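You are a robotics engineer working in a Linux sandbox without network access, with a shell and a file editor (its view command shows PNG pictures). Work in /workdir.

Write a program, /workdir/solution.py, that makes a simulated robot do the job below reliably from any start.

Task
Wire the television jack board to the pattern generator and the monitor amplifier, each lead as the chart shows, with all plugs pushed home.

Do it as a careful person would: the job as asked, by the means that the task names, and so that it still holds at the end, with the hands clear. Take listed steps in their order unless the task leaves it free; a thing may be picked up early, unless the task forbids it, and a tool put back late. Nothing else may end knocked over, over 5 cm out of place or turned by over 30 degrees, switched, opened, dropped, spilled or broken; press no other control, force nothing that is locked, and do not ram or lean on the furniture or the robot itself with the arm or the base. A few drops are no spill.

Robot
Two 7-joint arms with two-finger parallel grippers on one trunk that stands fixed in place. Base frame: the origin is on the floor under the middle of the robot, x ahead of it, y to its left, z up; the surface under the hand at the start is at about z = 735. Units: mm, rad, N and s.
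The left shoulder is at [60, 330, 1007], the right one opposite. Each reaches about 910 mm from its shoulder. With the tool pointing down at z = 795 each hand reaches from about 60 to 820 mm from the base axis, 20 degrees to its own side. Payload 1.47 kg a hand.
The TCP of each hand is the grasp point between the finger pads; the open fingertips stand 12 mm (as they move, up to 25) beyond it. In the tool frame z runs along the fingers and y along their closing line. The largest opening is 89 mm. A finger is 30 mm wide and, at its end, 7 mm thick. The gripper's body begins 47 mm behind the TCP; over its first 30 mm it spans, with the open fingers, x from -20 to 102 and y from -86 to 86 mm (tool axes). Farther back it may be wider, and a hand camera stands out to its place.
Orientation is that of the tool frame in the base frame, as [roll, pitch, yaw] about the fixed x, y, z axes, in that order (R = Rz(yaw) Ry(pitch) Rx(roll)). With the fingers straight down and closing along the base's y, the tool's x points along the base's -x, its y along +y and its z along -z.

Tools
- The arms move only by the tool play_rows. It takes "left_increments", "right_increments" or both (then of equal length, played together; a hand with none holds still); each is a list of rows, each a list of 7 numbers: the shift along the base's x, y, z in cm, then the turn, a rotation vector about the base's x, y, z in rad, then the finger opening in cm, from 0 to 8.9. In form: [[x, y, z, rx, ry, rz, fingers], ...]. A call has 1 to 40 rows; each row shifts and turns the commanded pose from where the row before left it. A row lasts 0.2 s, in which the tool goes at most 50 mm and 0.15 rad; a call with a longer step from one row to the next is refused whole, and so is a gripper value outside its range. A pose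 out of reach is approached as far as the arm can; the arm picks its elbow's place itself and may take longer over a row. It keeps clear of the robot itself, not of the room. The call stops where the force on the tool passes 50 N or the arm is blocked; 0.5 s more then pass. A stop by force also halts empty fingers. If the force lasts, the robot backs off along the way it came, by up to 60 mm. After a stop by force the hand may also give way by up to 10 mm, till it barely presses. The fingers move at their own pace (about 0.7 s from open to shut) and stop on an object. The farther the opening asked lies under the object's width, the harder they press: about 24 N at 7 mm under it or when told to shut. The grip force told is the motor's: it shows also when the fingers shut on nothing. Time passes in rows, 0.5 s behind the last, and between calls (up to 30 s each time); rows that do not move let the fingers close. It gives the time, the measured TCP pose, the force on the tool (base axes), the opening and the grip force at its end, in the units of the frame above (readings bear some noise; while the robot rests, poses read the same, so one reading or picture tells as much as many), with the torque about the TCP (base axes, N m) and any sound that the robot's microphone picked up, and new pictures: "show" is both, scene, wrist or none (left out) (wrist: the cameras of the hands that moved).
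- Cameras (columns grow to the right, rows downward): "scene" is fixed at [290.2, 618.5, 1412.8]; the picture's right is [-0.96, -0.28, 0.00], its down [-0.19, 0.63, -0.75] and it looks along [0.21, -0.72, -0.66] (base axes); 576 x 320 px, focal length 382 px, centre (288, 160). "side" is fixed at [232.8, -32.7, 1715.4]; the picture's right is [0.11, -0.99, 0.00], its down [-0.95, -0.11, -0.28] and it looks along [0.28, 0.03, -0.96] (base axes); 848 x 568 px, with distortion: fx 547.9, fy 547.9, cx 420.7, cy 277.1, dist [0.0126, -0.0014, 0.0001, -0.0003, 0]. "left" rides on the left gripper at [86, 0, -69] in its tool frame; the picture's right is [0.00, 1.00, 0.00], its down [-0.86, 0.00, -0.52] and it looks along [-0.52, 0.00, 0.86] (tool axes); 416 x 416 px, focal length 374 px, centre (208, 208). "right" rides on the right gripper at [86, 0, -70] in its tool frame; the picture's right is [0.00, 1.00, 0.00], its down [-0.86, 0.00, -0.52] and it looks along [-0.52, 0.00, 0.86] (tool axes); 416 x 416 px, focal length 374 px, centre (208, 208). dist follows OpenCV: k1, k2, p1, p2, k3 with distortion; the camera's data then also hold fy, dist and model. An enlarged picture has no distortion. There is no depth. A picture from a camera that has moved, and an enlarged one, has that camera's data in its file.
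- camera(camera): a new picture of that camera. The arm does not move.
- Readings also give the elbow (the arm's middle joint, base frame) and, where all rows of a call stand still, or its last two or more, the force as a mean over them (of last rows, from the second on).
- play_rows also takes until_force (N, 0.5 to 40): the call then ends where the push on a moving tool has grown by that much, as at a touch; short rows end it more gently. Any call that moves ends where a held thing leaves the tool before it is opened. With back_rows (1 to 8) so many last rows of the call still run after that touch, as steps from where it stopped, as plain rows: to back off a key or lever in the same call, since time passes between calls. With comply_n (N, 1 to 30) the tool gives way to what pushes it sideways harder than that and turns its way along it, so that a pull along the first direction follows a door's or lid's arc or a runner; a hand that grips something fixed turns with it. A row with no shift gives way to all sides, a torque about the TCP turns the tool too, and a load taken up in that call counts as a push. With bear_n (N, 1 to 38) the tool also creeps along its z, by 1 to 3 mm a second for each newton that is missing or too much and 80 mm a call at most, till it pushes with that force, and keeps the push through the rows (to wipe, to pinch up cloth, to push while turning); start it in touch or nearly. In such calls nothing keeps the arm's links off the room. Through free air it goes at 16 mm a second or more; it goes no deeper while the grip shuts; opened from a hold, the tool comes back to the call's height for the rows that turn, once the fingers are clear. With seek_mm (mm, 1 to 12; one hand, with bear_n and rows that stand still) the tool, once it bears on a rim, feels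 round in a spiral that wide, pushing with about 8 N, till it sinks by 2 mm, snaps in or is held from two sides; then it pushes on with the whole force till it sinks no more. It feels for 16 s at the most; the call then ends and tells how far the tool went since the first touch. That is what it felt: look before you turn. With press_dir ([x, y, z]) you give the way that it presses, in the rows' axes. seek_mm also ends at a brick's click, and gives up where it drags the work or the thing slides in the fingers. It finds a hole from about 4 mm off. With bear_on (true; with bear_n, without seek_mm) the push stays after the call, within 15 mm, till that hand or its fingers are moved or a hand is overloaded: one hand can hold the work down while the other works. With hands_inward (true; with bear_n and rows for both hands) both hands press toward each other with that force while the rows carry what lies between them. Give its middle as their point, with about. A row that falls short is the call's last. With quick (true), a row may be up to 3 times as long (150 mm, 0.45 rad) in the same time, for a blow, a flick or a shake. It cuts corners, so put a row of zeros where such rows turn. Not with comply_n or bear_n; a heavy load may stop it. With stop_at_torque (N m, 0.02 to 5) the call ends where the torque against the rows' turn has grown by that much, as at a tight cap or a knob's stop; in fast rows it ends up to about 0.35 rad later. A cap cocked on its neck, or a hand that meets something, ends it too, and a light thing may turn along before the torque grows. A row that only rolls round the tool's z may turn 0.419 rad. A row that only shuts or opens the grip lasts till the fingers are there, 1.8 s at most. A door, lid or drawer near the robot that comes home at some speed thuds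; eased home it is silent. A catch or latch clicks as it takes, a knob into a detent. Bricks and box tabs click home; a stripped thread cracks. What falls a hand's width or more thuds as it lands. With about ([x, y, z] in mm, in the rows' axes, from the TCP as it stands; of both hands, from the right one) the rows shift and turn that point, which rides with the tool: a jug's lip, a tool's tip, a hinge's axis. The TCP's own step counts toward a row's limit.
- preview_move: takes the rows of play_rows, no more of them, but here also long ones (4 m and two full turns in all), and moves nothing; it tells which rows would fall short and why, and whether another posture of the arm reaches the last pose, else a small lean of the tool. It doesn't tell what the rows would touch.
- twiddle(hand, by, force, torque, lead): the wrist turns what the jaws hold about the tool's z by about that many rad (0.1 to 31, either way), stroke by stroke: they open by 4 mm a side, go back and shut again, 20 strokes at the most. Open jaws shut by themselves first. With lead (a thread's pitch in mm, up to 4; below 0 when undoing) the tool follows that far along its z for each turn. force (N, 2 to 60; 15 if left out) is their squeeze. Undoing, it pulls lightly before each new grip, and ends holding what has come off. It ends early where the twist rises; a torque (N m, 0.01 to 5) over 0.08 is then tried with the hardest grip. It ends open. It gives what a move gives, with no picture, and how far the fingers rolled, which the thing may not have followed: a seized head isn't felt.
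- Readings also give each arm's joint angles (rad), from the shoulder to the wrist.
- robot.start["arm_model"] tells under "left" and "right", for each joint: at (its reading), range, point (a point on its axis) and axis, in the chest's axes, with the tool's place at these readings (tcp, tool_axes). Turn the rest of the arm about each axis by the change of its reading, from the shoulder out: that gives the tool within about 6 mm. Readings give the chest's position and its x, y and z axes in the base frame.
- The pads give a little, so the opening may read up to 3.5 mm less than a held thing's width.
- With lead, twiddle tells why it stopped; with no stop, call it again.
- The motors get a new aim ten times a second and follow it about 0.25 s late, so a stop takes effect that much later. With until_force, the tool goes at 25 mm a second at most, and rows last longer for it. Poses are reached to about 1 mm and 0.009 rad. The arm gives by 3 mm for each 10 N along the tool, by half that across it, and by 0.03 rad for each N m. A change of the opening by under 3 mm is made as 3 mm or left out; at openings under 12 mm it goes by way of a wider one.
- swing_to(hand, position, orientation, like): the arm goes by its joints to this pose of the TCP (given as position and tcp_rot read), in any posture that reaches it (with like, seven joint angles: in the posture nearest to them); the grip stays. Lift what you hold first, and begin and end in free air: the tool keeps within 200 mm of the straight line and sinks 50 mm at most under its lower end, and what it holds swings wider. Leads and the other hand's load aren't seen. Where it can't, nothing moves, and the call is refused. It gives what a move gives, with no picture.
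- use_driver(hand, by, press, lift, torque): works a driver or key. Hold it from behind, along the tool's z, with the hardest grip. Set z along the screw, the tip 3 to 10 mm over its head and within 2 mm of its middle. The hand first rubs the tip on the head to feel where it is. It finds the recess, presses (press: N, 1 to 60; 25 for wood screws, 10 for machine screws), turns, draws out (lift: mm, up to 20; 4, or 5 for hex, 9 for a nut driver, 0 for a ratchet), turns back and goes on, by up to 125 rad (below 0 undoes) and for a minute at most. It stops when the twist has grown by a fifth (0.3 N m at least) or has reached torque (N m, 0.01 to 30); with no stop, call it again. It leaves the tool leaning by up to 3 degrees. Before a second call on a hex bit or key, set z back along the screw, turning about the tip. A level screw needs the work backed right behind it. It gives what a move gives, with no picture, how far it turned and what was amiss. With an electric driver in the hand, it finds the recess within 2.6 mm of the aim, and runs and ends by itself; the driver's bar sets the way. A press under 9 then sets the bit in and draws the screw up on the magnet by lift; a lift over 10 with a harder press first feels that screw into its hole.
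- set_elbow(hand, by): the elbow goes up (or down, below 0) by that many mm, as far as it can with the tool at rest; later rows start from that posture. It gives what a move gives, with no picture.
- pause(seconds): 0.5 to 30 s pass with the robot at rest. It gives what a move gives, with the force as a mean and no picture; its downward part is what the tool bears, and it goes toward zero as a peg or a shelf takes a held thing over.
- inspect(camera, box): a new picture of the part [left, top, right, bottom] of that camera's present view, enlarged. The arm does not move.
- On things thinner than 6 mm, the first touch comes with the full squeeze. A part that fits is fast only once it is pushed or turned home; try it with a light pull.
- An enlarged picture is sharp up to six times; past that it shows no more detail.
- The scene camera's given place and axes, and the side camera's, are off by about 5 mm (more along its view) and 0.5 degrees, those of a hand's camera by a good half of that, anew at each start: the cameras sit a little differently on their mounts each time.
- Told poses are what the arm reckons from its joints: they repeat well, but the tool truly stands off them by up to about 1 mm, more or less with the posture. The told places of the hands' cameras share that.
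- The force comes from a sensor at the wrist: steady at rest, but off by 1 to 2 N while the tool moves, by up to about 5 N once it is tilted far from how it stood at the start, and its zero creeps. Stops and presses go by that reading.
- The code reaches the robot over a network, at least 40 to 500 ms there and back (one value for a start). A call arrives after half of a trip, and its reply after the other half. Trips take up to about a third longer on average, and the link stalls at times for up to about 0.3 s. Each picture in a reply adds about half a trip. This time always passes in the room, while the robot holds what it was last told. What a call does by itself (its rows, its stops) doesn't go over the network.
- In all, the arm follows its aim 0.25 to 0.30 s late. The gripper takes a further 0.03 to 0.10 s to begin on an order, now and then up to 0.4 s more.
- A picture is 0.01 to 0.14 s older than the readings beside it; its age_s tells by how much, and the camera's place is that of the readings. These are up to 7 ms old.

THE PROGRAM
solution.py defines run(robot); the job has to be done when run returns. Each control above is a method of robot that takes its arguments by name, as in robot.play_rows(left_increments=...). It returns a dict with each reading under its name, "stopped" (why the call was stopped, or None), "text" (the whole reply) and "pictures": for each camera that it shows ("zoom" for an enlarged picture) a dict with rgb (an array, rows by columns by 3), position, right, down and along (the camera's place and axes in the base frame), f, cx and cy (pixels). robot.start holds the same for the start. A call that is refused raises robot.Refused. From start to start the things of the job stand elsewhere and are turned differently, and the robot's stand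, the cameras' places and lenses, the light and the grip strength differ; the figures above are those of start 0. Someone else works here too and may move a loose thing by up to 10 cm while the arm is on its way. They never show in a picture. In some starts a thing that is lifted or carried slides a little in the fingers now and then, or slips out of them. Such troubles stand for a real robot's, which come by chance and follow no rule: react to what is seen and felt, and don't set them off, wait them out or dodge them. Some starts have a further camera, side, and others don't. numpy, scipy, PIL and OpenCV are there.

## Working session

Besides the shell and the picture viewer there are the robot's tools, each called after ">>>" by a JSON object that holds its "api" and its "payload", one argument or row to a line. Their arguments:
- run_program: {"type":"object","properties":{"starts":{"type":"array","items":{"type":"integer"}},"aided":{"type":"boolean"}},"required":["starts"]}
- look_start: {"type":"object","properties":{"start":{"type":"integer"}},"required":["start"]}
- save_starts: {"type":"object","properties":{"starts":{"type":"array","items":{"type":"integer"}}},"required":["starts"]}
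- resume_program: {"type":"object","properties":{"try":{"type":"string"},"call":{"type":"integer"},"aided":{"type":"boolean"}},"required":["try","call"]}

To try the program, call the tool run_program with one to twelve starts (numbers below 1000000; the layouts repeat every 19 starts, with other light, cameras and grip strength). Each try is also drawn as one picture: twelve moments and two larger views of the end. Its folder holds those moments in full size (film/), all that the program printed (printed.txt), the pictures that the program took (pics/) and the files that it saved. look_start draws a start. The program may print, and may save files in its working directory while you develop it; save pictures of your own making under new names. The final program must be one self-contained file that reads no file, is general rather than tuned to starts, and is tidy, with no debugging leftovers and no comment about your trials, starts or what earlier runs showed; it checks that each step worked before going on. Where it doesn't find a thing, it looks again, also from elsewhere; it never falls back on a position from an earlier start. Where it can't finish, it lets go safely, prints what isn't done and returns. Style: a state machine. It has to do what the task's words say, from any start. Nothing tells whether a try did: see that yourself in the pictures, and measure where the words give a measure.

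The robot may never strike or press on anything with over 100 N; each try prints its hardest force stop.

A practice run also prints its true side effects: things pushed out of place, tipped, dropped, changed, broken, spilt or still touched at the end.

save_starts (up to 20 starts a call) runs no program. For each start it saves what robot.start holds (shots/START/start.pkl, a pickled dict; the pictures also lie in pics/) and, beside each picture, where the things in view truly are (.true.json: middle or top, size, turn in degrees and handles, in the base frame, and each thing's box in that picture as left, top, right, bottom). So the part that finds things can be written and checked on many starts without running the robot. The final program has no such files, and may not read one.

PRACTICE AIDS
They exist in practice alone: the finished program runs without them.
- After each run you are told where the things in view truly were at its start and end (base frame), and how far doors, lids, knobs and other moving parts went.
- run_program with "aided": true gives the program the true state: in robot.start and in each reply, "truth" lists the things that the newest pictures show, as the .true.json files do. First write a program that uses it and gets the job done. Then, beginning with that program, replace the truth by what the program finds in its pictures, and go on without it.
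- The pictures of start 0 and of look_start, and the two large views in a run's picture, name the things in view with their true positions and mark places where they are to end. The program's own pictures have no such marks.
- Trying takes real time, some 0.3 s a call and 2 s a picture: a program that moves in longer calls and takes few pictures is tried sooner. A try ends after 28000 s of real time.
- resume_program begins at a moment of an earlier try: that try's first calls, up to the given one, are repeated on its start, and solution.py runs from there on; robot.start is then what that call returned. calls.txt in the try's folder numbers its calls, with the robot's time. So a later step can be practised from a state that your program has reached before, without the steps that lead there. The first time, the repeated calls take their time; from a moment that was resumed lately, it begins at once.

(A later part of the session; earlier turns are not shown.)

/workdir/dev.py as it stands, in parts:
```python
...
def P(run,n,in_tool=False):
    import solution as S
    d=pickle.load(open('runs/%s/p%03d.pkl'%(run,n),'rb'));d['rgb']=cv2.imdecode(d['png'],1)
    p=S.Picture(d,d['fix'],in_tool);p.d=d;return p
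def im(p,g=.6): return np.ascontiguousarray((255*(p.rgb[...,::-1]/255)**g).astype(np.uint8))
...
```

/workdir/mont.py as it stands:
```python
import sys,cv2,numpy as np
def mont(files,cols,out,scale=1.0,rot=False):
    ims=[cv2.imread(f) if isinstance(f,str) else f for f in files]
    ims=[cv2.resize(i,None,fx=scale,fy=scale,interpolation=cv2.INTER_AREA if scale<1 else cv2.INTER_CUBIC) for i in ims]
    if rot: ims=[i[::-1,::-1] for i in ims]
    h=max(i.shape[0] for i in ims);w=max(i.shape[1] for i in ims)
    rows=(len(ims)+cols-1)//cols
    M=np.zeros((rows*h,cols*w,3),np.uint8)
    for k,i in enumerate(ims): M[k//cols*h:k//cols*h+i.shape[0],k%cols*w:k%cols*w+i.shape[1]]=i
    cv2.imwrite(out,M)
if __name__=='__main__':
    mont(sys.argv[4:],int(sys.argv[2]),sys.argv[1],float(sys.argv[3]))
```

```bash
cd /workdir && cat src/f_bench.py src/dev_head.py ed.py dev.py t_h3.py rep.py sl.sh
```

```text
# ---------------------------------------------------------------- the bench and the order of work

Plan = collections.namedtuple("Plan", "cost moves lanes on_top")
# A way to take a lead: how far behind the plug's front, and whether the hand faces the other way than the plug.
Hold = collections.namedtuple("Hold", "arm place backward point yaw cost")


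class Planner:
    """Orders the work so that cords neither hang over waiting plugs nor hook round each other.

    It reckons with lanes, the places across the bench, of the leads' ends: plugs on the mat and filled sockets.
    on_top holds the pairs of leads of which the first has been laid across the second.
    """

    def __init__(self, wiring, socket_lanes):
        self.wiring, self.socket_lanes, self.on_top = wiring, socket_lanes, frozenset()
        self.final_spans = self.spans(socket_lanes)

    def spans(self, lanes):
        spans = collections.defaultdict(list)
        for end, lane in lanes.items():
            spans[self.wiring.get(end) or end.colour].append(lane)
        return spans

    def cover(self, lane, sockets, spans=None):
        """How much the cords, which veer toward their other ends, hang over a lane on their way down from sockets."""
        total = 0.0
        for socket in sockets:
            span, start = (spans or self.final_spans)[self.wiring[socket]], self.socket_lanes[socket]
            veer = 0.3 * (sum(span) / len(span) - start)
            total += min(max(24 + abs(veer) - abs(lane - start - veer), 0.0) / 15, 1.0)
        return total

    def start(self, plugs, filled):
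        return Plan(0.0, (), {**plugs, **{socket: self.socket_lanes[socket] for socket in filled}}, self.on_top)

    def move(self, plan, plug, socket, lane):
        """A plan with one more move: a plug into a socket, or (with None for it) to another lane on the mat."""
        spans, lanes, on_top = self.spans(plan.lanes), dict(plan.lanes), set(plan.on_top)
        start = lanes.pop(plug)
        cost = 3 * self.cover(start, lanes.keys() & self.wiring.keys(), spans) + (socket is None)
        cost += sum(((lanes[end] - lane) / 260) ** 6 for end in lanes
                    if end not in self.wiring and end.colour == plug.colour)
        for colour, span in spans.items():
            crossed = sum((other - start) * (other - lane) < 0 for other in span) if colour != plug.colour else 0
            cost += 0.6 * (crossed > 0 and min(span) < start < max(span))
            if crossed == 1:
                cost += 4.0 * ((colour, plug.colour) in on_top)
                on_top.add((plug.colour, colour))
        lanes[socket or plug] = lane
        return Plan(plan.cost + cost, plan.moves + ((plug, socket, lane),), lanes, frozenset(on_top))

    def fillings(self, plan, plug, socket):
        """The plans that go on to fill a socket: at once, or after laying aside a plug that its cord would cover."""
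        direct = self.move(plan, plug, socket, self.socket_lanes[socket])
        yield direct
        spans, filled = self.spans(direct.lanes), direct.lanes.keys() & self.wiring.keys()
        waiting = {end: lane for end, lane in plan.lanes.items() if end not in self.wiring}
        for other, start in waiting.items():
            if other is not plug and self.cover(start, [socket], spans) > 0.3:
                free = [lane for lane in start + np.arange(-96, 97, 8) if self.cover(lane, filled, spans) < 0.05
                        and all(abs(lane - waiting[end]) > 34 for end in waiting if end is not other)]
                if free:
                    lane = min(free, key=lambda lane: abs(lane - start) / 100 + self.cover(lane, SOCKETS))
                    yield self.move(self.move(plan, other, None, lane), plug, socket, self.socket_lanes[socket])

    def outlook(self, plan):
        spans, filled = self.spans(plan.lanes), plan.lanes.keys() & self.wiring.keys()
        return plan.cost + 2 * sum(self.cover(plan.lanes[plug], filled, spans) for plug in plan.lanes.keys() - filled)

    def best_plan(self, plugs, filled):
        """A beam search over the orders in which the plugs, given with their lanes, can fill the empty sockets."""
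        plans = [self.start(plugs, filled)]
        for _ in plugs:
            longer = []
            for plan, (socket, lane) in itertools.product(plans, self.socket_lanes.items()):
                ends = [plug for plug in plugs if plug in plan.lanes and plug.colour == self.wiring[socket]]
                if ends and socket not in plan.lanes:
                    longer += self.fillings(plan, min(ends, key=lambda plug: abs(plan.lanes[plug] - lane)), socket)
            cheapest = {}
            for plan in sorted(longer, key=lambda plan: plan.cost):
                cheapest.setdefault((frozenset(plan.lanes.items()), plan.on_top), plan)
            plans = sorted(cheapest.values(), key=self.outlook)[:60]
        return plans[0]


class Bench:
    """Where the sockets are, which of them are filled (and by which arm), and what room that leaves on the mat."""

    FINGERS = patch((-16, -8, 0, 8, 16), (10, 17))
    GRASP = patch(range(-16, 17, 2), range(1, 16, 2))
    GRIPPER = patch((-102, 20), (60,))
    ROOM = patch(range(-32, 29, 4), range(1, 28, 2))

    def __init__(self, rows, filled):
        self.rows, self.filled = rows, filled
        self.yaw = np.mean([row.yaw for row in rows.values()])
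        self.ahead, self.left = heading(self.yaw), left_of(self.yaw)
        self.origin = np.mean([row.middle for row in rows.values()], axis=0) - SOCKET_HEIGHT * UP

    def point(self, back, left, up):
        return self.origin - back * self.ahead + left * self.left + up * UP

    def over(self, point, up):
        return np.array([point[0], point[1], self.origin[2] + up])

    def room_ahead(self, points):
        """How far points lie before the foremost sockets."""
        return min(row.middle @ self.ahead for row in self.rows.values()) - points[..., :2] @ self.ahead[:2]

    def slot(self, socket):
        return self.rows[socket[0]].rings[RING_COLOURS[socket[1]]]

    def mouth(self, socket):
        return self.rows[socket[0]].mouth(self.slot(socket))

    def overhang(self, points, socket):
        """How much the cord from a socket would be in the way of picking up a plug there, from 0 to 4."""
        gap = gap_to_segment(points, self.mouth(socket), self.mouth(socket) - 140 * self.ahead)
        return np.clip((30 - gap) / 10, 0, 2) ** 2

    def hand_fits(self, point, yaw):
        """Whether the hand can go down to the mat there without meeting the boxes or the plugs that are in."""
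        fingers, gripper = laid_out(self.FINGERS, point, yaw), laid_out(self.GRIPPER, point, yaw)
        seated = [Plug(None, self.mouth(socket) - (BODY_MIDDLE - HOME_DEPTH) * self.ahead, self.yaw)
                  for socket in self.filled]
        return (self.room_ahead(gripper).min() > -3 and self.room_ahead(fingers).min() > 12
                and all(gap_to_plug(fingers, plug).min() > 11 for plug in seated))

    def holds(self, view, plug, others, arms):
        """Yields the ways to take a plug: as it is needed for plugging, elsewhere on its body, or by its cord."""
        body = [(place, plug.at(place), plug.yaw) for place in (GRIP_PLACE, 6.0, 15.0, 31.0, 38.0)]
        for place, point, yaw in body + list(view.follow_cord(plug, 140))[4::2]:
            fingers, grasp = laid_out(self.FINGERS, point, yaw), laid_out(self.GRASP, point, yaw)
            cost = abs(place - GRIP_PLACE) / 50 + 6 * sum(gap_to_plug(fingers, other).min() < 7 for other in others)
            cost += 40 * np.mean(view.clutter(grasp, plug.colour) * (self.room_ahead(grasp) > ARCH_LENGTH))
            cost += 1.5 * (place != GRIP_PLACE) + 2 * (place > PLUG_LENGTH)
            for arm, backward in itertools.product(arms, (False, True)):
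                hand_yaw = wrap(yaw + np.pi * backward)
                if arm.stretch(point) < ARM_REACH and arm.can_turn(hand_yaw) and self.hand_fits(point, hand_yaw):
                    yield Hold(arm, place, backward, point, hand_yaw, cost + 2 * backward)

    def way_in(self, arches, hold, colour):
        """How far to the side of a hold the shut fingers come down between the cords that arch from the sockets."""
        def cost(aside):
            strips = [laid_out(self.GRASP * [1, width], hold.point + aside, hold.yaw) for width in (0.6, 1.0, 1.5)]
            return sum(arches.clutter(strip, colour).mean() for strip in strips) + np.linalg.norm(aside) / 700

        asides = [shift * self.left for shift in range(-24, 25, 3)]
        return min((aside for aside in asides if self.hand_fits(hold.point + aside, hold.yaw)
                    and hold.arm.stretch(hold.point + aside) < ARM_REACH), key=cost)

    def lane(self, point):
        return float((point - self.origin) @ self.left)

    def free_spot(self, view, plug, others, arms, goal, backward):
        """A place on the mat for a plug: bare, in reach of the arms, clear of cords to come, and near the goal."""
        spots = np.array([self.point(back, left, LYING_HEIGHT) for back in range(126 if backward else 66, 200, 12)
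                          for left in range(-340, 341, 4)])
        room = laid_out(self.ROOM, spots, self.yaw)
        cost = 20 * (1 - view.share("mat", room) - 0.8 * view.share(plug.colour, room)).mean(axis=1)
        cost += sum(self.overhang(spots, socket) for socket in self.filled)
        cost += sum(10.0 * (gap_to_plug(room, other).min(axis=1) < 7) for other in others)
        cost += sum(100.0 * (arm.stretch(spots) > ARM_REACH - 15) for arm in arms)
        return spots[np.argmin(cost + np.linalg.norm(spots - goal, axis=1) / 40)]
import pickle as _pk, time as _time
np.set_printoptions(precision=2, suppress=True, linewidth=200)
_D = {'f': None, 'n': 0, 'truth': None}
def log(*a):
    if _D['f'] is None: _D['f'] = open('log.txt', 'w')
    _D['f'].write(' '.join('%.2f' % x if isinstance(x, float) else str(x) for x in a) + '\n'); _D['f'].flush()
def keep(arm, data, reply=None):
    d = {k: v for k, v in data.items() if k != 'rgb'}
    d['png'] = cv2.imencode('.png', np.asarray(data['rgb']))[1]
    d['fix'] = arm.mount_error.copy(); d['hand'] = arm.hand; d['opening'] = arm.width
    d['truth'] = _D['truth'] = (reply or {}).get('truth')
    _pk.dump(d, open('p%03d.pkl' % _D['n'], 'wb')); log('   pic', _D['n']); _D['n'] += 1
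def sub(f,a,b):
    f='src/'+f;s=open(f).read();assert s.count(a)==1,(f,a,s.count(a));open(f,'w').write(s.replace(a,b))
def between(f,a,b,new):
    f='src/'+f;s=open(f).read();i=s.index(a);j=s.index(b,i) if b else len(s);open(f,'w').write(s[:i]+new+s[j:])
import numpy as np,cv2,pickle
from scipy.spatial.transform import Rotation as Rot
from mont import mont
np.set_printoptions(precision=2,suppress=True,linewidth=180)
def L(f): return list(pickle.load(open(f,'rb'))['pictures'].values())[0]
def ray(p,u,v):
    d=p['along']+p['right']*(u-p['cx'])/p['f']+p['down']*(v-p['cy'])/p['f'];return d/np.linalg.norm(d)
def tri(obs):
    A=np.zeros((3,3));b=np.zeros(3)
    for p,u,v in obs:
        d=ray(p,u,v);M=np.eye(3)-np.outer(d,d);A+=M;b+=M@p['position']
    return np.linalg.solve(A,b)
def proj(p,X):
    d=np.array(X)-p['position'];z=d@p['along']
    return np.stack([p['cx']+p['f']*(d@p['right'])/z,p['cy']+p['f']*(d@p['down'])/z],-1)
def P(run,n,in_tool=False):
    import solution as S
    d=pickle.load(open('runs/%s/p%03d.pkl'%(run,n),'rb'));d['rgb']=cv2.imdecode(d['png'],1)
    p=S.Picture(d,d['fix'],in_tool);p.d=d;return p
def im(p,g=.6): return np.ascontiguousarray((255*(p.rgb[...,::-1]/255)**g).astype(np.uint8))
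def dots(i,p,o,c=(255,0,255)):
    for u,s in zip(p.project(o[0]),o[2]):
        if s and p.inside(u): cv2.circle(i,tuple(int(round(a)) for a in u),1,c,-1)
    return i
import sys,re
from dev import *
import solution as S
num=lambda s:[float(x) for x in re.findall(r'-?\d+\.?\d*',s)]
V=[]
for r in sys.argv[1:]:
    L=open('runs/%s/log.txt'%r).read().splitlines()
    for i,l in enumerate(L):
        if l.startswith('held') and (abs(num(l)[-2])>2 or num(l)[-1]<.68):
            n=int(L[i-1].split()[1]);p=P(r,n,True);v=num(l)
            I=dots(im(p,.5),p,S.plug_outline(np.array(v[3:6]),S.FINGERS_DOWN@S.heading(0,v[6]/57.3),p.origin,True))
            cv2.putText(I,'%s %d %s'%(r[9:],n,v[3:]),(3,14),0,.45,(0,255,255));V.append(I)
mont(V[:12],4,'v/a.png',400/V[0].shape[0])
import sys,re,glob,numpy as np
for d in sorted(glob.glob('runs/%s*'%sys.argv[1])):
    L=open(d+'/log.txt').read().splitlines()
    num=lambda s:[float(x) for x in re.findall(r'-?\d+\.?\d*',s)]
    J=np.array([num(l)[-2:] for l in L if l.startswith('JUDGE')] or [[0,0]])
    q=lambda k:min([num(l)[-1] for l in L if l.startswith(k)] or [0])
    g=[float(m.group(1)) for l in L for m in [re.search(r' w 13\.\d+ (\d+\.\d+)',l)] if m]
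    F=max([np.linalg.norm(num(m.group(1))) for l in L for m in [re.search(r' F \[(.*?)\]',l)] if m])
    n=lambda k:sum(k in l for l in L)
    print(d[5:],'grip %.1f Fmax %.0f'%(np.median(g or [0]),F),'picks',n('== pick'),'lay',n('== lay_down'),'draw',n('== draw'),'snap',n("'snap'"),'pop',n('pop'),'press',n('PRESSED'),'judge %.1f..%.1f q%.2f'%(J[:,0].min(),J[:,0].max(),J[:,1].min()),'q lying %.2f held %.2f ahead %.2f calib %.2f'%(q('lying'),q('held'),q('ahead'),q('calib')))
    k=0
    for i,l in enumerate(L):
        if l.startswith(('SETBACK','DRAW','REFUSED','DROP')) or (l.startswith('INSERTED') and ('(0, 0)' not in l or 'False False' in l)) or (l.startswith('PRESSED') and '(True' not in l) or ('heard' in l and "'snap'" not in l):
            k+=1
            if k<int((sys.argv+[9])[2]): print('    ',i+1,l[:110] if 'heard' not in l else l[:40]+l[l.index('{'):])
#!/bin/bash
sed -n "$2p" /workdir/runs/$1/log.txt | sed 's/T \[[^]]*\]//; s/  */ /g' | cut -c1-${3:-170}
```

```bash
cd /workdir && grep -n "pop\|PRESSED\|INSERTED\|SETBACK" runs/022_start50/log.txt | cut -c1-200 | head -40
```

```text
184:r t=170.2 [617.4 -91.4 807.5] [ 0.1  0.2 -0.4] F [-0.1  0.5 -3.8] T [-0.02, 0.12, 0.01] w 13.30 27.80  {'heard': 'pop'}
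185:INSERTED ('AV OUT', 'VIDEO') True True (0, 0) [ 6.94 -0.04 -0.44] [-0.1  0.5 -3.8]
234:PRESSED ('AV OUT', 'VIDEO') (True, np.True_)
235:r t=203.1 [598.4 -91.7 805.6] [ 0.5  0.8 -0.3] F [-0.1  0.5 -0.6] T [-0.1, -0.02, 0.0] w 15.60 0.00  {'heard': 'pop'}
287:PRESSED ('AV OUT', 'VIDEO') (False, np.True_)
906:INSERTED ('AV OUT', 'VIDEO') True True (0, 0) [7.49 0.33 0.37] [-0.3  3.  -1. ]
961:SETBACK the socket is not in plain view
1034:INSERTED ('AV OUT', 'L') True True (0, 0) [6.88 0.61 0.36] [ 0.2  1.4 -1.3]
1108:INSERTED ('GENERATOR', 'VIDEO') True True (0, 0) [ 7.27 -0.13  0.22] [-2.   1.1  0.9]
1221:INSERTED ('AV IN', 'VIDEO') True True (0, 0) [6.94 0.09 0.52] [ 0.5 -0.5 -0.7]
1295:INSERTED ('AV IN', 'L') True True (0, 0) [7.55 0.41 0.72] [-5.8  0.7  1.3]
1452:INSERTED ('MONITOR', 'VIDEO') True True (0, 0) [6.86 0.09 0.58] [-2.4  2.2 -0.7]
1524:INSERTED ('GENERATOR', 'L') True True (0, 0) [ 8.35 -0.27 -0.61] [-1.4 -0.3 -2.2]
1594:INSERTED ('MONITOR', 'R') True True (0, 0) [ 6.83 -0.08 -0.53] [-1.5  2.8 -2.8]
1677:INSERTED ('AV OUT', 'R') True True (0, 0) [ 7.21 -0.06 -0.25] [ 2.8  3.5 -2.2]
1763:INSERTED ('GENERATOR', 'R') True True (0, 0) [ 6.67 -0.07  0.83] [ 1.1 -0.6 -1.1]
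1839:INSERTED ('MONITOR', 'L') True True (0, 0) [7.05 0.32 0.2 ] [-1.3  1.8 -1.4]
1918:INSERTED ('AV IN', 'R') True True (0, 0) [6.97 0.06 0.26] [-1.5  2.3  0.3]
```

```bash
cd /workdir && grep -c "pop" runs/01[3-9]*/log.txt runs/02*/log.txt; cat t_push.py | head -30
```

```text
runs/013_start10/log.txt:0
runs/013_start11/log.txt:0
runs/013_start12/log.txt:0
runs/013_start13/log.txt:0
runs/013_start14/log.txt:0
runs/013_start15/log.txt:0
runs/013_start16/log.txt:0
runs/013_start17/log.txt:0
runs/013_start18/log.txt:0
runs/013_start9/log.txt:0
runs/014_start1/log.txt:0
runs/014_start12/log.txt:1
runs/014_start13/log.txt:0
runs/014_start14/log.txt:3
runs/014_start16/log.txt:3
runs/014_start3/log.txt:0
runs/015_start19/log.txt:0
runs/015_start20/log.txt:0
runs/015_start21/log.txt:2
runs/015_start31/log.txt:1
runs/015_start32/log.txt:1
runs/015_start34/log.txt:1
runs/015_start35/log.txt:2
runs/015_start36/log.txt:2
runs/022_start22/log.txt:0
runs/022_start38/log.txt:0
runs/022_start40/log.txt:0
runs/022_start50/log.txt:2
runs/022_start54/log.txt:0
runs/022_start55/log.txt:0
import sys,re,glob,numpy as np
num=lambda s:[float(x) for x in re.findall(r'-?\d+\.?\d*',s)]
for d in sorted(glob.glob('runs/%s*'%sys.argv[1]))[:int(sys.argv[2])]:
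    print(d);cur=[]
    for l in open(d+'/log.txt'):
        if l.startswith('     depth'): v=num(l);cur.append('%.1f/%.0f'%(v[0],-v[1]))
        if l.startswith(('INSERTED','PRESSED')): print('  ',l.split(')')[0][10:].replace("'",''),' '.join(cur));cur=[]
```

```bash
cd /workdir && ./sl.sh 022_start50 146,300 190
```

```text
lying [ 572.24 -101.57 751.94] [-2.32 0.9 -0.49] 0.04 0.88 0.82
r t=133.3 [567.1 -83.7 876.8] [ 0.1 0.1 -0. ] F [0.1 0.2 0. ] w 0.00 22.80 
r t=138.0 [567.4 -83.9 790. ] [ 0.1 0.2 -0. ] F [ 0.3 0.1 -0.2] w 0.00 22.70 
r t=139.8 [ 567.4 -101.8 790.2] [ 0.1 0.1 -0. ] F [ 0.4 0. -0.4] w 0.00 23.30 
r t=141.1 [ 567.4 -101.4 790.4] [ 0.1 -0.3 -0.2] F [ 0. 0.3 -0.4] w 20.10 0.10 
r t=144.1 [ 567.3 -101.3 771.1] [ 0.1 -0.3 -0.2] F [0. 0.3 0. ] w 20.10 0.00 stopped in row 11 (right hand): the force on the tool changed by as much as was asked; the 
touch 0.26 aside [ 0.03 18. 0. ]
r t=144.9 [ 567.1 -101.5 771.9] [ 0.1 -0.3 -0.2] F [-0.2 0.5 -0.2] w 20.10 0.10 
r t=146.2 [ 567.1 -101.5 771.9] [ 0.1 -0.3 -0.2] F [-0.2 0.4 -0.2] w 13.30 27.90 
r t=147.9 [ 567. -101.7 785.7] [ 0.1 -0.3 -0.2] F [ 0.5 0. -0.5] w 13.30 28.20 
r t=149.8 [567.4 -83.3 786. ] [ 0.1 -0.4 -0.2] F [ 0. 0.3 -0.6] w 13.30 27.90 
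r t=152.9 [567.4 -83.3 838.9] [ 0.1 -0.4 -0.3] F [ 0. 0.4 -0.4] w 13.30 28.30 
== carry
 pic 55
held [-24.08 -0. 19.77] -> [-22.36 -0.01 20.81] -5.11 0.47
r t=154.7 [560.3 -91.3 838.3] [ 0.1 -4.6 0.3] F [ 0.1 0.2 -0.5] w 13.30 28.40 
r t=157.4 [600.5 -92.1 839.2] [-0.2 -5.4 0.1] F [-0.1 0.1 -0.6] w 13.30 27.50 
 pic 56
held [-22.36 -0.01 20.81] -> [-23.95 -0.23 19.79] 6.80 0.67
r t=160.0 [602.6 -91.3 809.5] [0.1 6.7 0.3] F [ 0.3 -0.1 -0.5] w 13.30 28.20 
 pic 57
held [-23.95 -0.23 19.79] -> [-23.07 0. 20.33] -0.42 0.67
 pic 58
ahead [-0. 0.12 -0.02] 1.00
== insert
r t=161.3 [603.5 -92.6 807.8] [ 0.1 0.2 -0.2] F [ 0. 0.6 -0.7] w 13.30 27.60 
r t=162.2 [602.8 -91.1 807.6] [ 0.1 0.2 -0.2] F [ 0.2 0.2 -0.9] w 13.30 28.00 
r t=163.1 [604. -91.5 807.9] [ 0. 0.2 -0.2] F [ 0.2 0.4 -0.8] w 13.30 28.10 
r t=165.8 [614.2 -91.2 807.3] [ 0. 0.6 -0.3] F [-0.5 -0.1 -1.5] w 13.30 27.80 stopped in row 10 (right hand): the force on the tool changed by as much as was asked; the 
 depth 3.6 [-0.7 -0.5 -0.7]
r t=166.7 [614.2 -91.1 807.3] [ 0. 0.5 -0.6] F [-4.9 -1.4 -0.9] w 13.30 28.30 
 depth 3.6 [-5.1 -1.8 -0.1]
r t=167.6 [616.2 -91.4 807.6] [ 0.1 0.8 -0.6] F [-7.3 -0.9 0.1] w 13.30 27.90 
 depth 5.5 [-7.5 -1.3 0.9]
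r t=168.4 [616.7 -91.4 807.6] [ 0.1 1. -0.6] F [-11.4 -1.5 2. ] w 13.30 27.90 
 depth 6.0 [-11.6 -1.9 2.8]
r t=169.3 [617.8 -91.3 807.7] [ 0.3 1.2 -0.6] F [-14.5 -2. 3.4] w 13.30 27.30 {'heard': 'snap'}
 depth 7.0 [-14.7 -2.4 4.2]
r t=170.2 [617.4 -91.4 807.5] [ 0.1 0.2 -0.4] F [-0.1 0.5 -3.8] w 13.30 27.80 {'heard': 'pop'}
INSERTED ('AV OUT', 'VIDEO') True True (0, 0) [ 6.94 -0.04 -0.44] [-0.1 0.5 -3.8]
r t=171.2 [617.7 -92. 808.8] [ 0. 0.1 -0.4] F [ 0.2 0.3 -0.5] w 15.60 0.20 
== withdraw
r t=173.1 [617.5 -91. 828.7] [ 0. 0.1 -0.4] F [ 0.2 0.1 -0.8] w 15.60 0.00 
r t=175.5 [617.6 -91.3 862.4] [ 0. 0.1 -0.4] F [ 0. 0.2 -0.5] w 15.60 0.10 
r t=176.9 [609. -92.1 860.7] [ 0. -0.1 0.1] F [ 0.3 0.1 -0.8] w 88.40 0.00 
 pic 59
flange [0.42 0.03 0. ] 1.00
JUDGE ('AV OUT', 'VIDEO') 5.75 0.66
== press_home
r t=179.4 [592.4 -90.9 839.3] [ 0. -0.2 0.1] F [ 0. 0.6 -0.6] w 15.30 0.10 
r t=181.8 [593.3 -91.6 804.7] [ 0.3 -0. -0.2] F [ 0.3 0.4 -0.4] w 15.30 0.00 
r t=182.7 [593.4 -91.3 805.7] [ 0.3 -0.1 -0.2] F [ 0.2 0.5 -0.6] w 15.30 0.10 
r t=183.6 [593.1 -92.4 804.8] [ 0.3 -0. -0.2] F [ 0.3 0.3 -0.6] w 15.30 0.10 
r t=184.5 [593.3 -91.3 805.1] [ 0.3 -0.1 -0.2] F [ 0.4 0.3 -0.4] w 15.30 0.10 
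r t=185.8 [591.8 -91.2 806.2] [ 0.3 0.6 -0. ] F [-3.2 -0.5 2. ] w 10.90 28.00 
r t=187.3 [591.5 -90.9 806.7] [ 0.3 0.4 -0.3] F [-2.9 -0.2 1.7] w 10.90 27.90 stopped in row 5 (right hand): the force on the tool changed by as much as was asked; the 
 depth 1.4 [ 0.3 0.3 -0.3]
r t=188.2 [591.8 -91. 806.7] [ 0.3 0.6 -0.3] F [-4. -0.1 2.5] w 10.90 28.00 
 depth 1.7 [-0.8 0.4 0.5]
r t=189.1 [592.5 -90.9 806.1] [ 0.3 0.6 -0.3] F [-5.6 -0.9 3. ] w 10.90 28.00 
 depth 2.4 [-2.4 -0.4 1. ]
r t=189.9 [592.7 -90.9 805.7] [ 0.4 1. -0.4] F [-10.9 -2.1 4.6] w 10.90 27.50 
 depth 2.6 [-7.7 -1.6 2.6]
r t=190.8 [592.9 -90.9 805.6] [ 0.4 1.3 -0.4] F [-14.7 -2.4 6. ] w 10.90 27.90 
 depth 2.8 [-11.5 -1.9 4. ]
r t=191.8 [593.5 -90.7 805.4] [ 0.5 1.8 -0.6] F [-20. -3.3 7. ] w 10.90 27.70 
 depth 3.4 [-16.8 -2.8 5. ]
r t=192.6 [593.7 -90.9 805.5] [ 0.7 1.9 -0.6] F [-20. -1.9 5.8] w 10.90 27.50 
 depth 3.6 [-16.8 -1.4 3.8]
r t=193.5 [593.8 -90.8 805.6] [ 0.5 2.1 -0.7] F [-22.4 -2.9 5.5] w 10.90 27.60 
 depth 3.7 [-19.2 -2.4 3.5]
r t=194.4 [594. -90.9 805.7] [ 0.7 2.2 -0.6] F [-22.5 -1.4 3.8] w 10.90 28.10 
 depth 3.9 [-19.3 -0.9 1.8]
r t=195.2 [594.2 -91. 806. ] [ 0.6 2.4 -0.7] F [-25.1 -2.6 4.7] w 10.90 27.90 
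 depth 4.1 [-21.9 -2.1 2.7]
r t=196.1 [594.3 -91. 806.1] [ 0.7 2.5 -0.6] F [-25.9 -1.6 4.9] w 10.90 27.80 
 depth 4.2 [-22.7 -1.1 2.9]
r t=197.0 [594.5 -91.1 806.2] [ 0.8 2.7 -0.6] F [-26.6 -1.3 4.2] w 10.90 28.40 
 depth 4.4 [-23.4 -0.8 2.2]
r t=197.9 [594.6 -91. 806.1] [ 0.7 2.8 -0.7] F [-29. -2.3 5.4] w 10.90 27.90 
 depth 4.5 [-25.8 -1.8 3.4]
r t=198.8 [596.9 -91.2 806. ] [ 0.8 2.8 -0.6] F [-25.8 -0.6 2.9] w 11.20 27.90 
 depth 6.8 [-22.6 -0.1 0.9]
r t=199.6 [597. -91.2 806. ] [ 0.7 2.9 -0.7] F [-29.1 -2.4 4.6] w 11.20 28.40 
 depth 6.9 [-25.9 -1.9 2.6]
r t=200.5 [599.6 -91.8 806.2] [ 0.8 2.8 -0.6] F [-26.3 -0.7 2. ] w 11.20 27.50 {'heard': 'snap'}
 depth 9.5 [-23.1 -0.2 0. ]
r t=201.4 [598.5 -91.6 805.6] [ 0.5 0.8 -0.3] F [-6.7 -0.2 3.3] w 11.20 28.10 
PRESSED ('AV OUT', 'VIDEO') (True, np.True_)
r t=203.1 [598.4 -91.7 805.6] [ 0.5 0.8 -0.3] F [-0.1 0.5 -0.6] w 15.60 0.00 {'heard': 'pop'}
== withdraw
r t=204.9 [601.4 -92.2 825.2] [0.4 0.1 0.1] F [ 0.1 0.5 -0.4] w 15.60 0.00 
r t=207.5 [601.1 -92.5 861.9] [ 0.4 0.1 -0. ] F [-0.1 0.4 -0.5] w 15.60 0.00 
r t=208.8 [608.4 -91.8 861.2] [0.1 0.2 0.1] F [ 0.2 0.7 -0.4] w 88.40 0.10 
 pic 60
flange [ 3.83 -0.17 0. ] 0.70
JUDGE ('AV OUT', 'VIDEO') 6.56 0.61
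== press_home
r t=211.3 [593.1 -91.4 838.8] [ 0.1 0.2 -0. ] F [ 0. 0.4 -0.3] w 15.30 0.10 
r t=213.8 [593.4 -91.2 805.2] [0.1 0.2 0.1] F [ 0.2 0.4 -0.2] w 15.30 0.20 
r t=214.6 [593.4 -91.1 805.3] [0.1 0.2 0.1] F [ 0.1 0.3 -0.4] w 15.30 0.10 
r t=215.5 [593. -92.2 805.3] [0.1 0.2 0.1] F [ 0.1 0.4 -0.3] w 15.30 0.10 
r t=216.4 [593. -92.1 805.3] [0.1 0.2 0.1] F [ 0.1 0.4 -0.4] w 15.30 0.10 
r t=217.7 [591.5 -91.8 805.4] [ 0.3 -0.1 -0.2] F [-2.7 -0.2 1.6] w 9.20 27.90 
r t=219.2 [591.7 -91.5 805.8] [ 0.2 0.2 -0.3] F [-3. -0.7 1.4] w 9.20 27.70 stopped in row 5 (right hand): the force on the tool changed by as much as was asked; the 
 depth 1.6 [-0.3 -0.5 -0.2]
r t=220.1 [591.9 -91.5 805.6] [ 0.2 0.2 -0.3] F [-4.3 -0.4 2.2] w 9.20 28.50 
 depth 1.8 [-1.6 -0.2 0.6]
r t=221.0 [592.8 -91.2 805.8] [ 0.3 0.4 -0.4] F [-5. -0.8 1.9] w 9.20 28.10 
 depth 2.7 [-2.3 -0.6 0.3]
r t=221.9 [593. -91.2 804.7] [ 0. 0.5 -0.4] F [-9. -1.3 3.2] w 9.20 27.30 
 depth 2.9 [-6.3 -1.1 1.6]
r t=222.7 [593.1 -91.2 804.6] [ 0. 0.7 -0.4] F [-12.4 -1.7 4.3] w 9.20 27.80 
 depth 3.0 [-9.7 -1.5 2.7]
r t=223.6 [593.4 -91.2 804.5] [ 0. 1.2 -0.4] F [-19.1 -3.3 5.6] w 9.20 28.00 
 depth 3.3 [-16.4 -3.1 4. ]
r t=224.5 [593.5 -91.3 804.5] [ 0.1 1.3 -0.3] F [-19.9 -2.3 5.8] w 9.20 27.90 
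 depth 3.4 [-17.2 -2.1 4.2]
r t=225.4 [593.5 -91.1 804.6] [ 0. 1.5 -0.4] F [-21.4 -3. 5.5] w 9.20 27.70 
 depth 3.4 [-18.7 -2.8 3.9]
r t=226.2 [593.7 -91.2 804.7] [ 0.1 1.7 -0.3] F [-21.3 -1.5 4.1] w 9.20 27.60 
 depth 3.6 [-18.6 -1.3 2.5]
r t=227.1 [593.8 -91.2 804.7] [ 0.1 1.8 -0.4] F [-22.9 -1.5 4.6] w 9.20 28.10 
 depth 3.7 [-20.2 -1.3 3. ]
r t=228.0 [594. -91.3 804.8] [ 0.2 1.9 -0.4] F [-24. -1.4 3.6] w 9.20 28.10 
 depth 3.9 [-21.3 -1.2 2. ]
r t=228.9 [594.2 -91.5 804.8] [ 0.3 2.1 -0.4] F [-25.9 -1.5 4.4] w 9.20 27.80 
 depth 4.1 [-23.2 -1.3 2.8]
r t=229.7 [594.4 -91.4 804.9] [ 0.3 2.3 -0.6] F [-28.1 -2.6 4. ] w 9.20 27.90 
 depth 4.3 [-25.4 -2.4 2.4]
r t=230.6 [596.5 -91.9 805. ] [ 0.3 2.3 -0.4] F [-26.5 -1.5 3. ] w 9.20 28.30 
 depth 6.4 [-23.8 -1.3 1.4]
r t=231.5 [598.1 -91.7 805.2] [ 0.4 2.2 -0.3] F [-26.2 -1.2 2.2] w 9.20 28.70 
 depth 8.0 [-23.5 -1. 0.6]
r t=232.4 [598.2 -91.7 805.2] [ 0.4 2.3 -0.4] F [-26.4 -1. 1.6] w 9.50 28.20 
 depth 8.1 [-23.7 -0.8 0. ]
r t=233.2 [600.3 -92.5 805.1] [ 0.4 2.4 -0.3] F [-25.3 -0.2 1.7] w 9.50 28.00 
 depth 10.2 [-22.6 0. 0.1]
r t=234.1 [601.8 -92.5 805.1] [ 0.3 2.3 -0.6] F [-26.2 -1.4 1.9] w 9.50 27.80 
 depth 11.7 [-23.5 -1.2 0.3]
r t=235.0 [601. -92.4 804.5] [-0. 0.2 -0.2] F [-3.7 0.5 0.7] w 9.50 27.40 
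PRESSED ('AV OUT', 'VIDEO') (False, np.True_)
r t=236.7 [600.9 -92.4 804.5] [-0. 0.2 -0.2] F [-0.5 0.6 -0.2] w 15.00 0.00 
== withdraw
r t=238.6 [602.9 -92.9 824.8] [-0.2 0.2 -0.2] F [ 0. 0.2 -0.5] w 15.00 0.20 
r t=241.1 [602.9 -92.8 861.6] [-0.2 0.2 -0.2] F [ 0.2 0.6 -0.7] w 15.00 0.00 
r t=242.4 [608.3 -91.2 861.6] [ 0.2 -0.3 0.1] F [ 0. 0.3 -0.4] w 88.70 0.00 
 pic 61
flange [-2.01 0.39 0. ] 0.36
JUDGE ('AV OUT', 'VIDEO') 9.08 0.25
== survey
== check_plugs
r t=250.8 [ 524.4 -70.9 1016.4] [ 0.2 -0.3 0.1] F [ 0.3 0.5 -0.3] w 88.70 0.00 
swing right 252.00 [ 523.75 -70.41 1016.98] [0.464, 0.18, 0.052, 1.676, -0.01, 1.283, -2.627] None
r t=255.3 [ 329.5 -430.2 1019.6] [ 0.1 0.2 -0.2] F [ 0.2 0.6 -0.2] w 88.70 0.00 
```

```bash
cd /workdir && for r in 015_start21 015_start31 015_start32 015_start34 015_start35 015_start36; do echo $r; grep -n -B3 "pop" runs/$r/log.txt | sed 's/T \[[^]]*\]//; s/  */ /g' | cut -c1-150; done
```

```text
015_start21
968-touch 0.47
969-r t=775.7 [612. 88.6 771.8] [-43.7 -0.1 0.2] F [-0.7 -0.1 0.1] w 20.50 0.00 
970-r t=776.9 [611.9 88.5 771.7] [-43.7 -0.1 0.2] F [-0.8 0. 0.2] w 12.70 27.90 
971:r t=778.6 [612.1 88.5 837. ] [-43.7 0.1 0.1] F [ 0.6 -0.1 -4.5] w 12.70 27.40 {'heard': 'pop'}
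--
977-== survey
978-== check_plugs
979-r t=788.9 [586.7 41.3 861.4] [-0.2 -0.2 -0.1] F [-0.3 0.3 -0.7] w 20.50 0.50 
980:r t=790.9 [ 552.2 11.8 1008.9] [-0.2 0.3 -1.1] F [ 1.1 -0.7 -14.8] w 86.50 0.10 {'heard': 'pop'}
015_start31
1324-r t=1337.9 [525.9 23.6 775. ] [-171.1 0.3 -0.1] F [0.6 0.7 1.5] w 11.30 25.60 stopped in row 2 (right hand): the held thing left the tool; the co
1325-r t=1339.8 [528. 21.5 837.7] [-171.4 0.3 0. ] F [ 3.7 -0.2 -3.1] w 11.30 25.70 
1326-== lay_down
1327:r t=1342.2 [466.5 -65.6 838.7] [-166.2 0. -0.4] F [ 3.4 2. -0.9] w 11.30 26.50 {'heard': 'pop'}
015_start32
934-l t=777.9 [405.6 -12.8 781.4] [40.9 0.1 0.1] F [ 0.8 -1.1 0.6] w 19.60 0.10 
935-== survey
936-l t=779.9 [405.9 -13.4 860.6] [40.9 -0. 0.1] F [ 1.7 -1.2 0.3] w 19.90 0.40 
937:l t=782.1 [ 451.2 79.5 1017.4] [-0.1 -0.3 -0.1] F [ 0.5 -0.8 0.4] w 88.80 0.10 {'heard': 'pop'}
015_start34
936-turn [5.061, -1.571] [0.592, 0.852, 0.087, 1.049, -0.07, 1.243, -1.634]
937-lying [627.6 59.35 751.56] [-2.53 1.12 -0.36] -52.72 2.25 0.74
938-r t=907.5 [624.2 62.9 876.2] [-52.7 -0.1 -0. ] F [0.5 0.1 0. ] w 19.60 0.10 
939:r t=910.4 [624.9 62.8 786.8] [-52.8 0.2 -0. ] F [-0.7 -0.4 -0.8] w 19.20 0.10 {'heard': 'pop'}
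015_start35
967-touch 0.61
968-r t=940.3 [610.6 36. 772.6] [-44.5 0. 0.1] F [0.7 0.2 0.3] w 19.60 0.00 
969-r t=941.8 [610.8 36. 772.6] [-44.4 0. 0.1] F [1.4 0.7 0.3] w 12.90 28.10 
970:r t=943.8 [610.6 35.6 837.1] [-44.4 0.1 -0. ] F [ 2.7 0.1 -4.8] w 12.90 28.60 {'heard': 'pop'}
--
977-== survey
978-== check_plugs
979-r t=956.1 [586.9 -7.9 859.1] [-0.3 0.5 -0. ] F [ 2.3 1.8 -5.1] w 20.30 0.90 
980:r t=958.1 [ 574.2 -20. 1022.4] [-0.1 -0.5 0.1] F [0.1 0.1 0.8] w 88.90 0.00 {'heard': 'pop'}
015_start36
1065-l t=950.3 [446.2 93.2 781.8] [38.1 -0.1 0.2] F [ 0.6 -0.5 0. ] w 20.50 0.00 
1066-== survey
1067-l t=952.4 [446.7 93.2 862.3] [38.1 -0.1 0.2] F [ 2.3 -1.1 -0.7] w 20.80 0.60 
1068:l t=954.7 [ 498.7 183.8 1017.6] [ 0.1 -0.1 -0.2] F [ 0.7 -0.6 -0.1] w 88.70 0.00 {'heard': 'pop'}
--
1239-DRAW right [604.33 -11.82 752.84] 0.47
1240-r t=1092.3 [603.5 -11.9 876.7] [26.9 0.2 0.5] F [1. 0.6 0.1] w 88.70 0.10 
1241-r t=1093.6 [604.3 -12.1 877.1] [26.6 -0.3 -0.2] F [0.9 0.7 0.2] w 19.50 0.00 
1242:r t=1096.3 [603.9 -11.9 789.6] [26.6 -0. -0.2] F [-0.3 1.6 -0.4] w 19.50 0.10 {'heard': 'pop'}
```

```bash
cd /workdir && python3 -c "
from dev import *
V=[im(P('022_start50',n),.5) for n in (58,59,60,61)]
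mont(V,2,'v/a.png',600/V[0].shape[0])
"
```

```text
(no output)
```

View /workdir/v/a.png

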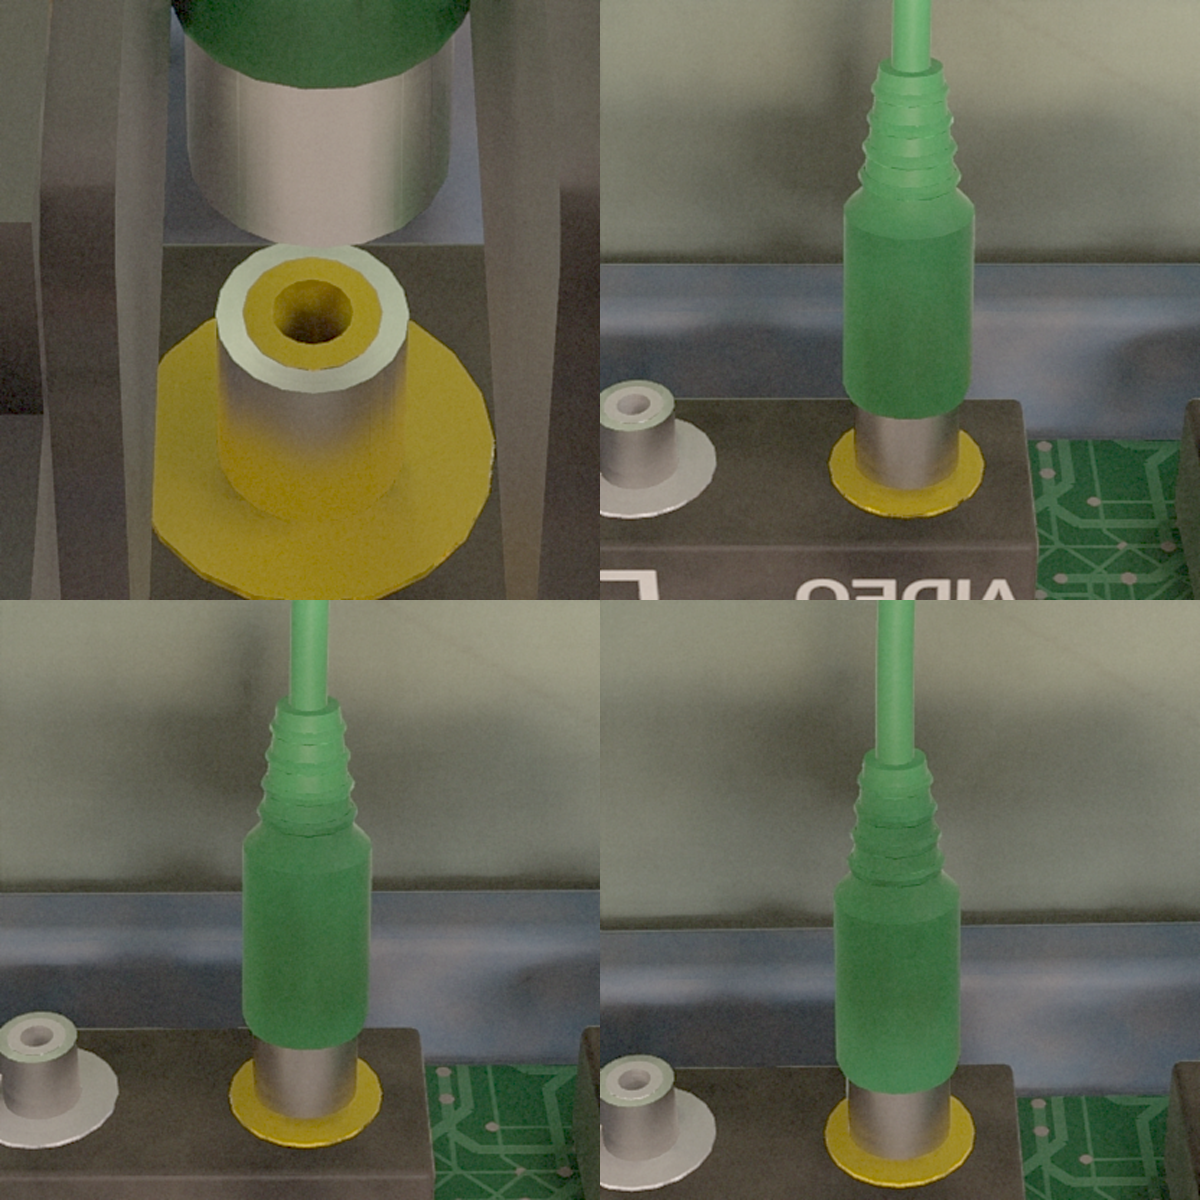

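```bash
cd /workdir && python3 t_push.py 022 6
```

```text
runs/022_start22
   AV OUT, VIDEO 4.2/-0 4.0/7 5.5/7 5.5/12 5.6/14 5.7/16 6.4/17
   AV OUT, L 5.2/1 5.4/5 5.5/10 5.5/14 5.6/15 5.6/15 5.8/17 6.8/18
   GENERATOR, VIDEO -3.5/0 -2.2/-0 -1.0/-0 0.0/-0 1.3/0 2.6/0 5.2/2 5.2/4 5.5/11 5.5/14 5.6/15 5.7/16 6.7/17
   AV IN, VIDEO 6.1/1 6.3/7 6.4/10 6.7/14 6.8/15 7.4/15
   AV IN, L 4.7/-0 5.6/2 5.7/8 5.9/12 5.9/14 5.9/16 6.0/17 7.0/18
   GENERATOR, L 5.6/1 5.7/7 5.8/10 5.9/12 5.9/16 5.9/16 6.0/18 7.2/17
   MONITOR, VIDEO -4.1/-0 -3.9/2 -1.4/0 -0.5/0 0.7/0 1.8/0 2.9/0 5.0/2 5.2/7 5.3/11 5.4/16 5.6/18 6.2/18
   MONITOR, R 5.6/1 5.7/7 5.7/12 5.9/15 5.8/16 6.0/17 6.9/19
   AV OUT, R 5.5/0 5.7/4 5.8/10 5.9/14 6.0/15 7.0/16
   GENERATOR, R 4.0/-0 5.1/2 5.3/10 5.4/14 5.7/15 5.7/16 5.8/16 6.8/16
   MONITOR, L 4.5/-0 5.6/4 5.7/9 5.8/12 5.9/16 6.1/17 6.2/18 6.8/18
   AV IN, R 5.5/1 5.5/6 5.7/10 5.7/13 5.8/17 6.8/18
runs/022_start38
   AV OUT, VIDEO -4.0/-0 -2.9/-0 -1.7/0 -0.1/-0 1.1/-0 2.0/-0 3.5/-0 5.0/2 5.2/6 5.2/12 5.1/15 5.1/16 5.3/16 6.3/18
   AV OUT, L -4.1/0 -2.9/0 -1.4/-0 -0.3/-0 0.8/-0 2.4/-0 4.4/0 4.9/4 5.0/10 5.1/13 5.1/14 5.2/15 5.2/17 6.5/18
   GENERATOR, VIDEO 5.2/1 5.4/5 5.5/12 5.8/15 5.9/17 6.7/18
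   AV IN, VIDEO 3.8/0 3.9/6 5.5/7 5.6/11 5.7/17 5.7/16 5.7/17 6.5/19
   AV IN, L 4.9/0 5.1/6 5.2/10 5.5/14 5.6/17 5.6/16 5.8/17 6.3/18
   GENERATOR, L 5.5/1 5.6/7 5.7/12 5.6/16 5.7/17 5.7/20 6.8/20
   MONITOR, VIDEO 6.2/1 6.3/6 6.3/11 6.5/15 6.7/17 6.7/18 6.8/18
   MONITOR, R -3.9/0 -3.2/-0 -1.5/2 -0.3/1 0.3/-0 1.4/-0 2.8/0 5.1/1 5.1/8 5.2/12 5.3/14 5.6/17 6.4/16
   AV OUT, R -4.9/0 -5.1/3 -1.8/0 -1.1/2 0.0/0 0.8/-0 2.2/-0 3.8/3 3.9/7 4.0/12 4.1/17 4.1/18 4.3/18 5.5/21
   GENERATOR, R 5.1/-0 6.3/4 6.4/8 6.7/11 6.9/15 7.1/17 7.2/18 7.9/18
   MONITOR, L -4.2/0 -2.8/0 -1.6/0 -0.4/0 0.6/0 1.9/0 3.0/1 4.8/3 4.9/8 5.0/12 5.2/18 5.3/19 6.2/18
   AV IN, R 6.5/4 6.8/8 7.0/14 7.1/14 8.1/14
runs/022_start40
   AV OUT, VIDEO 5.2/1 5.3/5 5.5/10 5.6/15 5.8/18 6.9/18
   AV OUT, L 5.9/1 6.1/8 6.2/13 6.2/14 6.2/16 6.3/20 7.4/16
   GENERATOR, VIDEO 4.3/-0 4.3/6 5.7/10 5.8/14 5.8/16 5.9/18 6.1/19 7.0/20
   AV IN, VIDEO 5.3/1 5.5/6 5.6/13 5.5/14 5.7/16 5.8/18 6.7/17
   AV IN, L 5.9/1 6.1/5 6.3/11 6.5/17 6.7/18 7.6/19
   GENERATOR, L 4.6/0 5.9/4 5.9/9 6.0/14 6.1/16 6.3/18 7.1/17
   MONITOR, VIDEO 5.6/1 5.8/6 5.9/13 5.9/16 6.0/17 6.1/16 6.9/18
   MONITOR, R 5.5/0 5.6/6 5.8/13 5.9/18 6.9/16
   AV OUT, R 5.5/1 5.7/7 5.8/12 6.0/15 6.1/18 7.2/18
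   GENERATOR, R 6.1/0 6.4/4 6.5/12 6.6/17 6.7/17 6.4/17 7.5/19
   MONITOR, L 4.8/1 5.2/8 5.4/12 5.5/16 5.8/17 6.2/17 7.4/17
   AV IN, R 3.9/1 4.0/5 4.6/7 5.9/10 6.8/17
runs/022_start50
   AV OUT, VIDEO 3.6/1 3.6/5 5.5/8 6.0/12 7.0/15
   AV OUT, VIDEO 1.4/-0 1.7/1 2.4/2 2.6/8 2.8/12 3.4/17 3.6/17 3.7/19 3.9/19 4.1/22 4.2/23 4.4/23 4.5/26 6.8/23 6.9/26 9.5/23
   AV OUT, VIDEO 1.6/0 1.8/2 2.7/2 2.9/6 3.0/10 3.3/16 3.4/17 3.4/19 3.6/19 3.7/20 3.9/21 4.1/23 4.3/25 6.4/24 8.0/24 8.1/24 10.2/23 11.7/24
   AV OUT, VIDEO 5.8/1 6.0/4 6.3/12 6.4/17 6.5/18 6.5/19 6.5/20 7.5/20
   AV OUT, L 4.6/0 5.5/3 5.6/8 5.7/12 5.8/19 6.8/17
   GENERATOR, VIDEO 5.8/1 6.1/6 5.9/12 6.0/16 6.0/18 6.1/17 7.3/20
   AV IN, VIDEO 5.7/1 5.8/5 5.9/12 6.0/16 5.9/16 6.1/17 7.0/17
   AV IN, L 6.1/4 6.2/10 6.2/16 6.3/17 6.5/18 6.6/19 7.6/20
   MONITOR, VIDEO 5.3/1 5.6/8 5.6/13 5.9/14 5.9/16 6.0/17 6.9/16
   GENERATOR, L 7.1/1 7.2/7 7.4/12 7.3/17 7.4/18 8.3/20
   MONITOR, R 3.8/1 3.8/4 5.8/9 6.0/11 6.9/16
   AV OUT, R -1.7/-0 -1.0/0 -0.0/0 1.1/-0 2.5/-0 3.7/2 4.2/7 4.4/10 5.0/16 5.1/15 7.1/16
   GENERATOR, R -3.6/-0 -3.4/3 -1.1/-0 -0.1/-0 1.0/0 2.2/0 4.9/0 5.3/5 5.5/10 5.6/14 5.6/15 5.6/16 6.7/17
   MONITOR, L 5.5/1 5.6/6 5.7/11 5.8/16 6.1/18 6.2/19 7.0/20
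   AV IN, R 4.0/0 5.4/4 5.5/7 5.6/14 5.8/14 5.9/15 5.9/17 6.0/18 6.9/18
runs/022_start54
   AV OUT, VIDEO 5.4/0 5.6/6 5.7/13 5.9/16 6.1/18 6.9/17
   AV OUT, L 4.6/1 4.8/6 4.9/12 5.2/16 5.4/18 6.2/19
   GENERATOR, VIDEO 5.5/0 5.7/6 6.0/14 5.9/13 6.1/19 7.2/19
   AV IN, VIDEO 0.6/-0 1.3/-0 2.4/0 5.4/1 5.7/5 6.2/10 6.3/15 7.1/14
   AV IN, L -3.7/-0 -2.1/1 -1.1/-0 -0.3/-0 1.1/0 2.5/-0 4.6/1 5.3/7 5.4/10 5.6/15 5.6/16 5.6/17 6.7/18
   GENERATOR, L 3.6/0 5.3/5 5.4/8 5.7/14 5.9/15 6.6/14
   MONITOR, VIDEO 5.5/1 5.7/7 5.8/13 5.9/15 6.0/16 6.0/18 6.9/18
   MONITOR, R 5.4/1 5.6/8 5.6/12 5.9/17 6.0/18 6.6/18
   AV OUT, R 6.4/1 6.6/9 6.7/12 6.9/16 7.6/18
   GENERATOR, R 6.0/1 6.1/6 6.3/13 6.1/13 6.3/20 7.5/20
   MONITOR, L 5.2/1 5.4/7 5.5/12 5.5/16 5.6/17 6.6/19
   AV IN, R 4.8/-0 5.2/4 5.4/8 5.5/11 5.6/18 5.7/18 6.7/17
runs/022_start55
   AV OUT, VIDEO 5.1/1 5.2/6 5.4/11 5.3/16 6.4/17
   AV OUT, L 4.2/0 5.2/3 5.3/8 5.4/15 5.3/16 5.4/16 6.4/18
   GENERATOR, VIDEO 5.5/0 5.6/6 5.6/11 5.7/18 5.8/18 6.6/20
   AV IN, VIDEO 5.4/1 5.5/6 5.6/10 5.7/17 6.0/18 7.4/19
   AV IN, L 4.9/0 5.1/7 5.2/11 5.4/16 5.6/18 6.4/19
   GENERATOR, L 4.9/1 5.1/6 5.2/11 5.4/16 5.6/18 6.5/18
   MONITOR, VIDEO 5.5/0 5.6/5 5.7/12 5.5/17 6.8/19
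   GENERATOR, R 5.2/1 5.3/6 5.5/12 5.4/16 5.5/18 6.7/18
   MONITOR, R 4.1/-0 5.3/3 5.4/7 5.7/14 5.7/15 5.8/18 6.7/16
   AV OUT, R -3.9/0 -2.1/-0 -1.3/0 0.3/-0 0.8/0 2.3/0 4.6/1 5.0/6 5.1/10 5.2/16 5.2/18 5.2/18 6.4/19
   MONITOR, L 5.4/0 5.5/6 5.7/14 5.7/15 5.7/15 5.8/18 6.9/17
   AV IN, R 5.0/0 5.1/5 5.2/11 5.3/16 5.6/18 6.3/18
```

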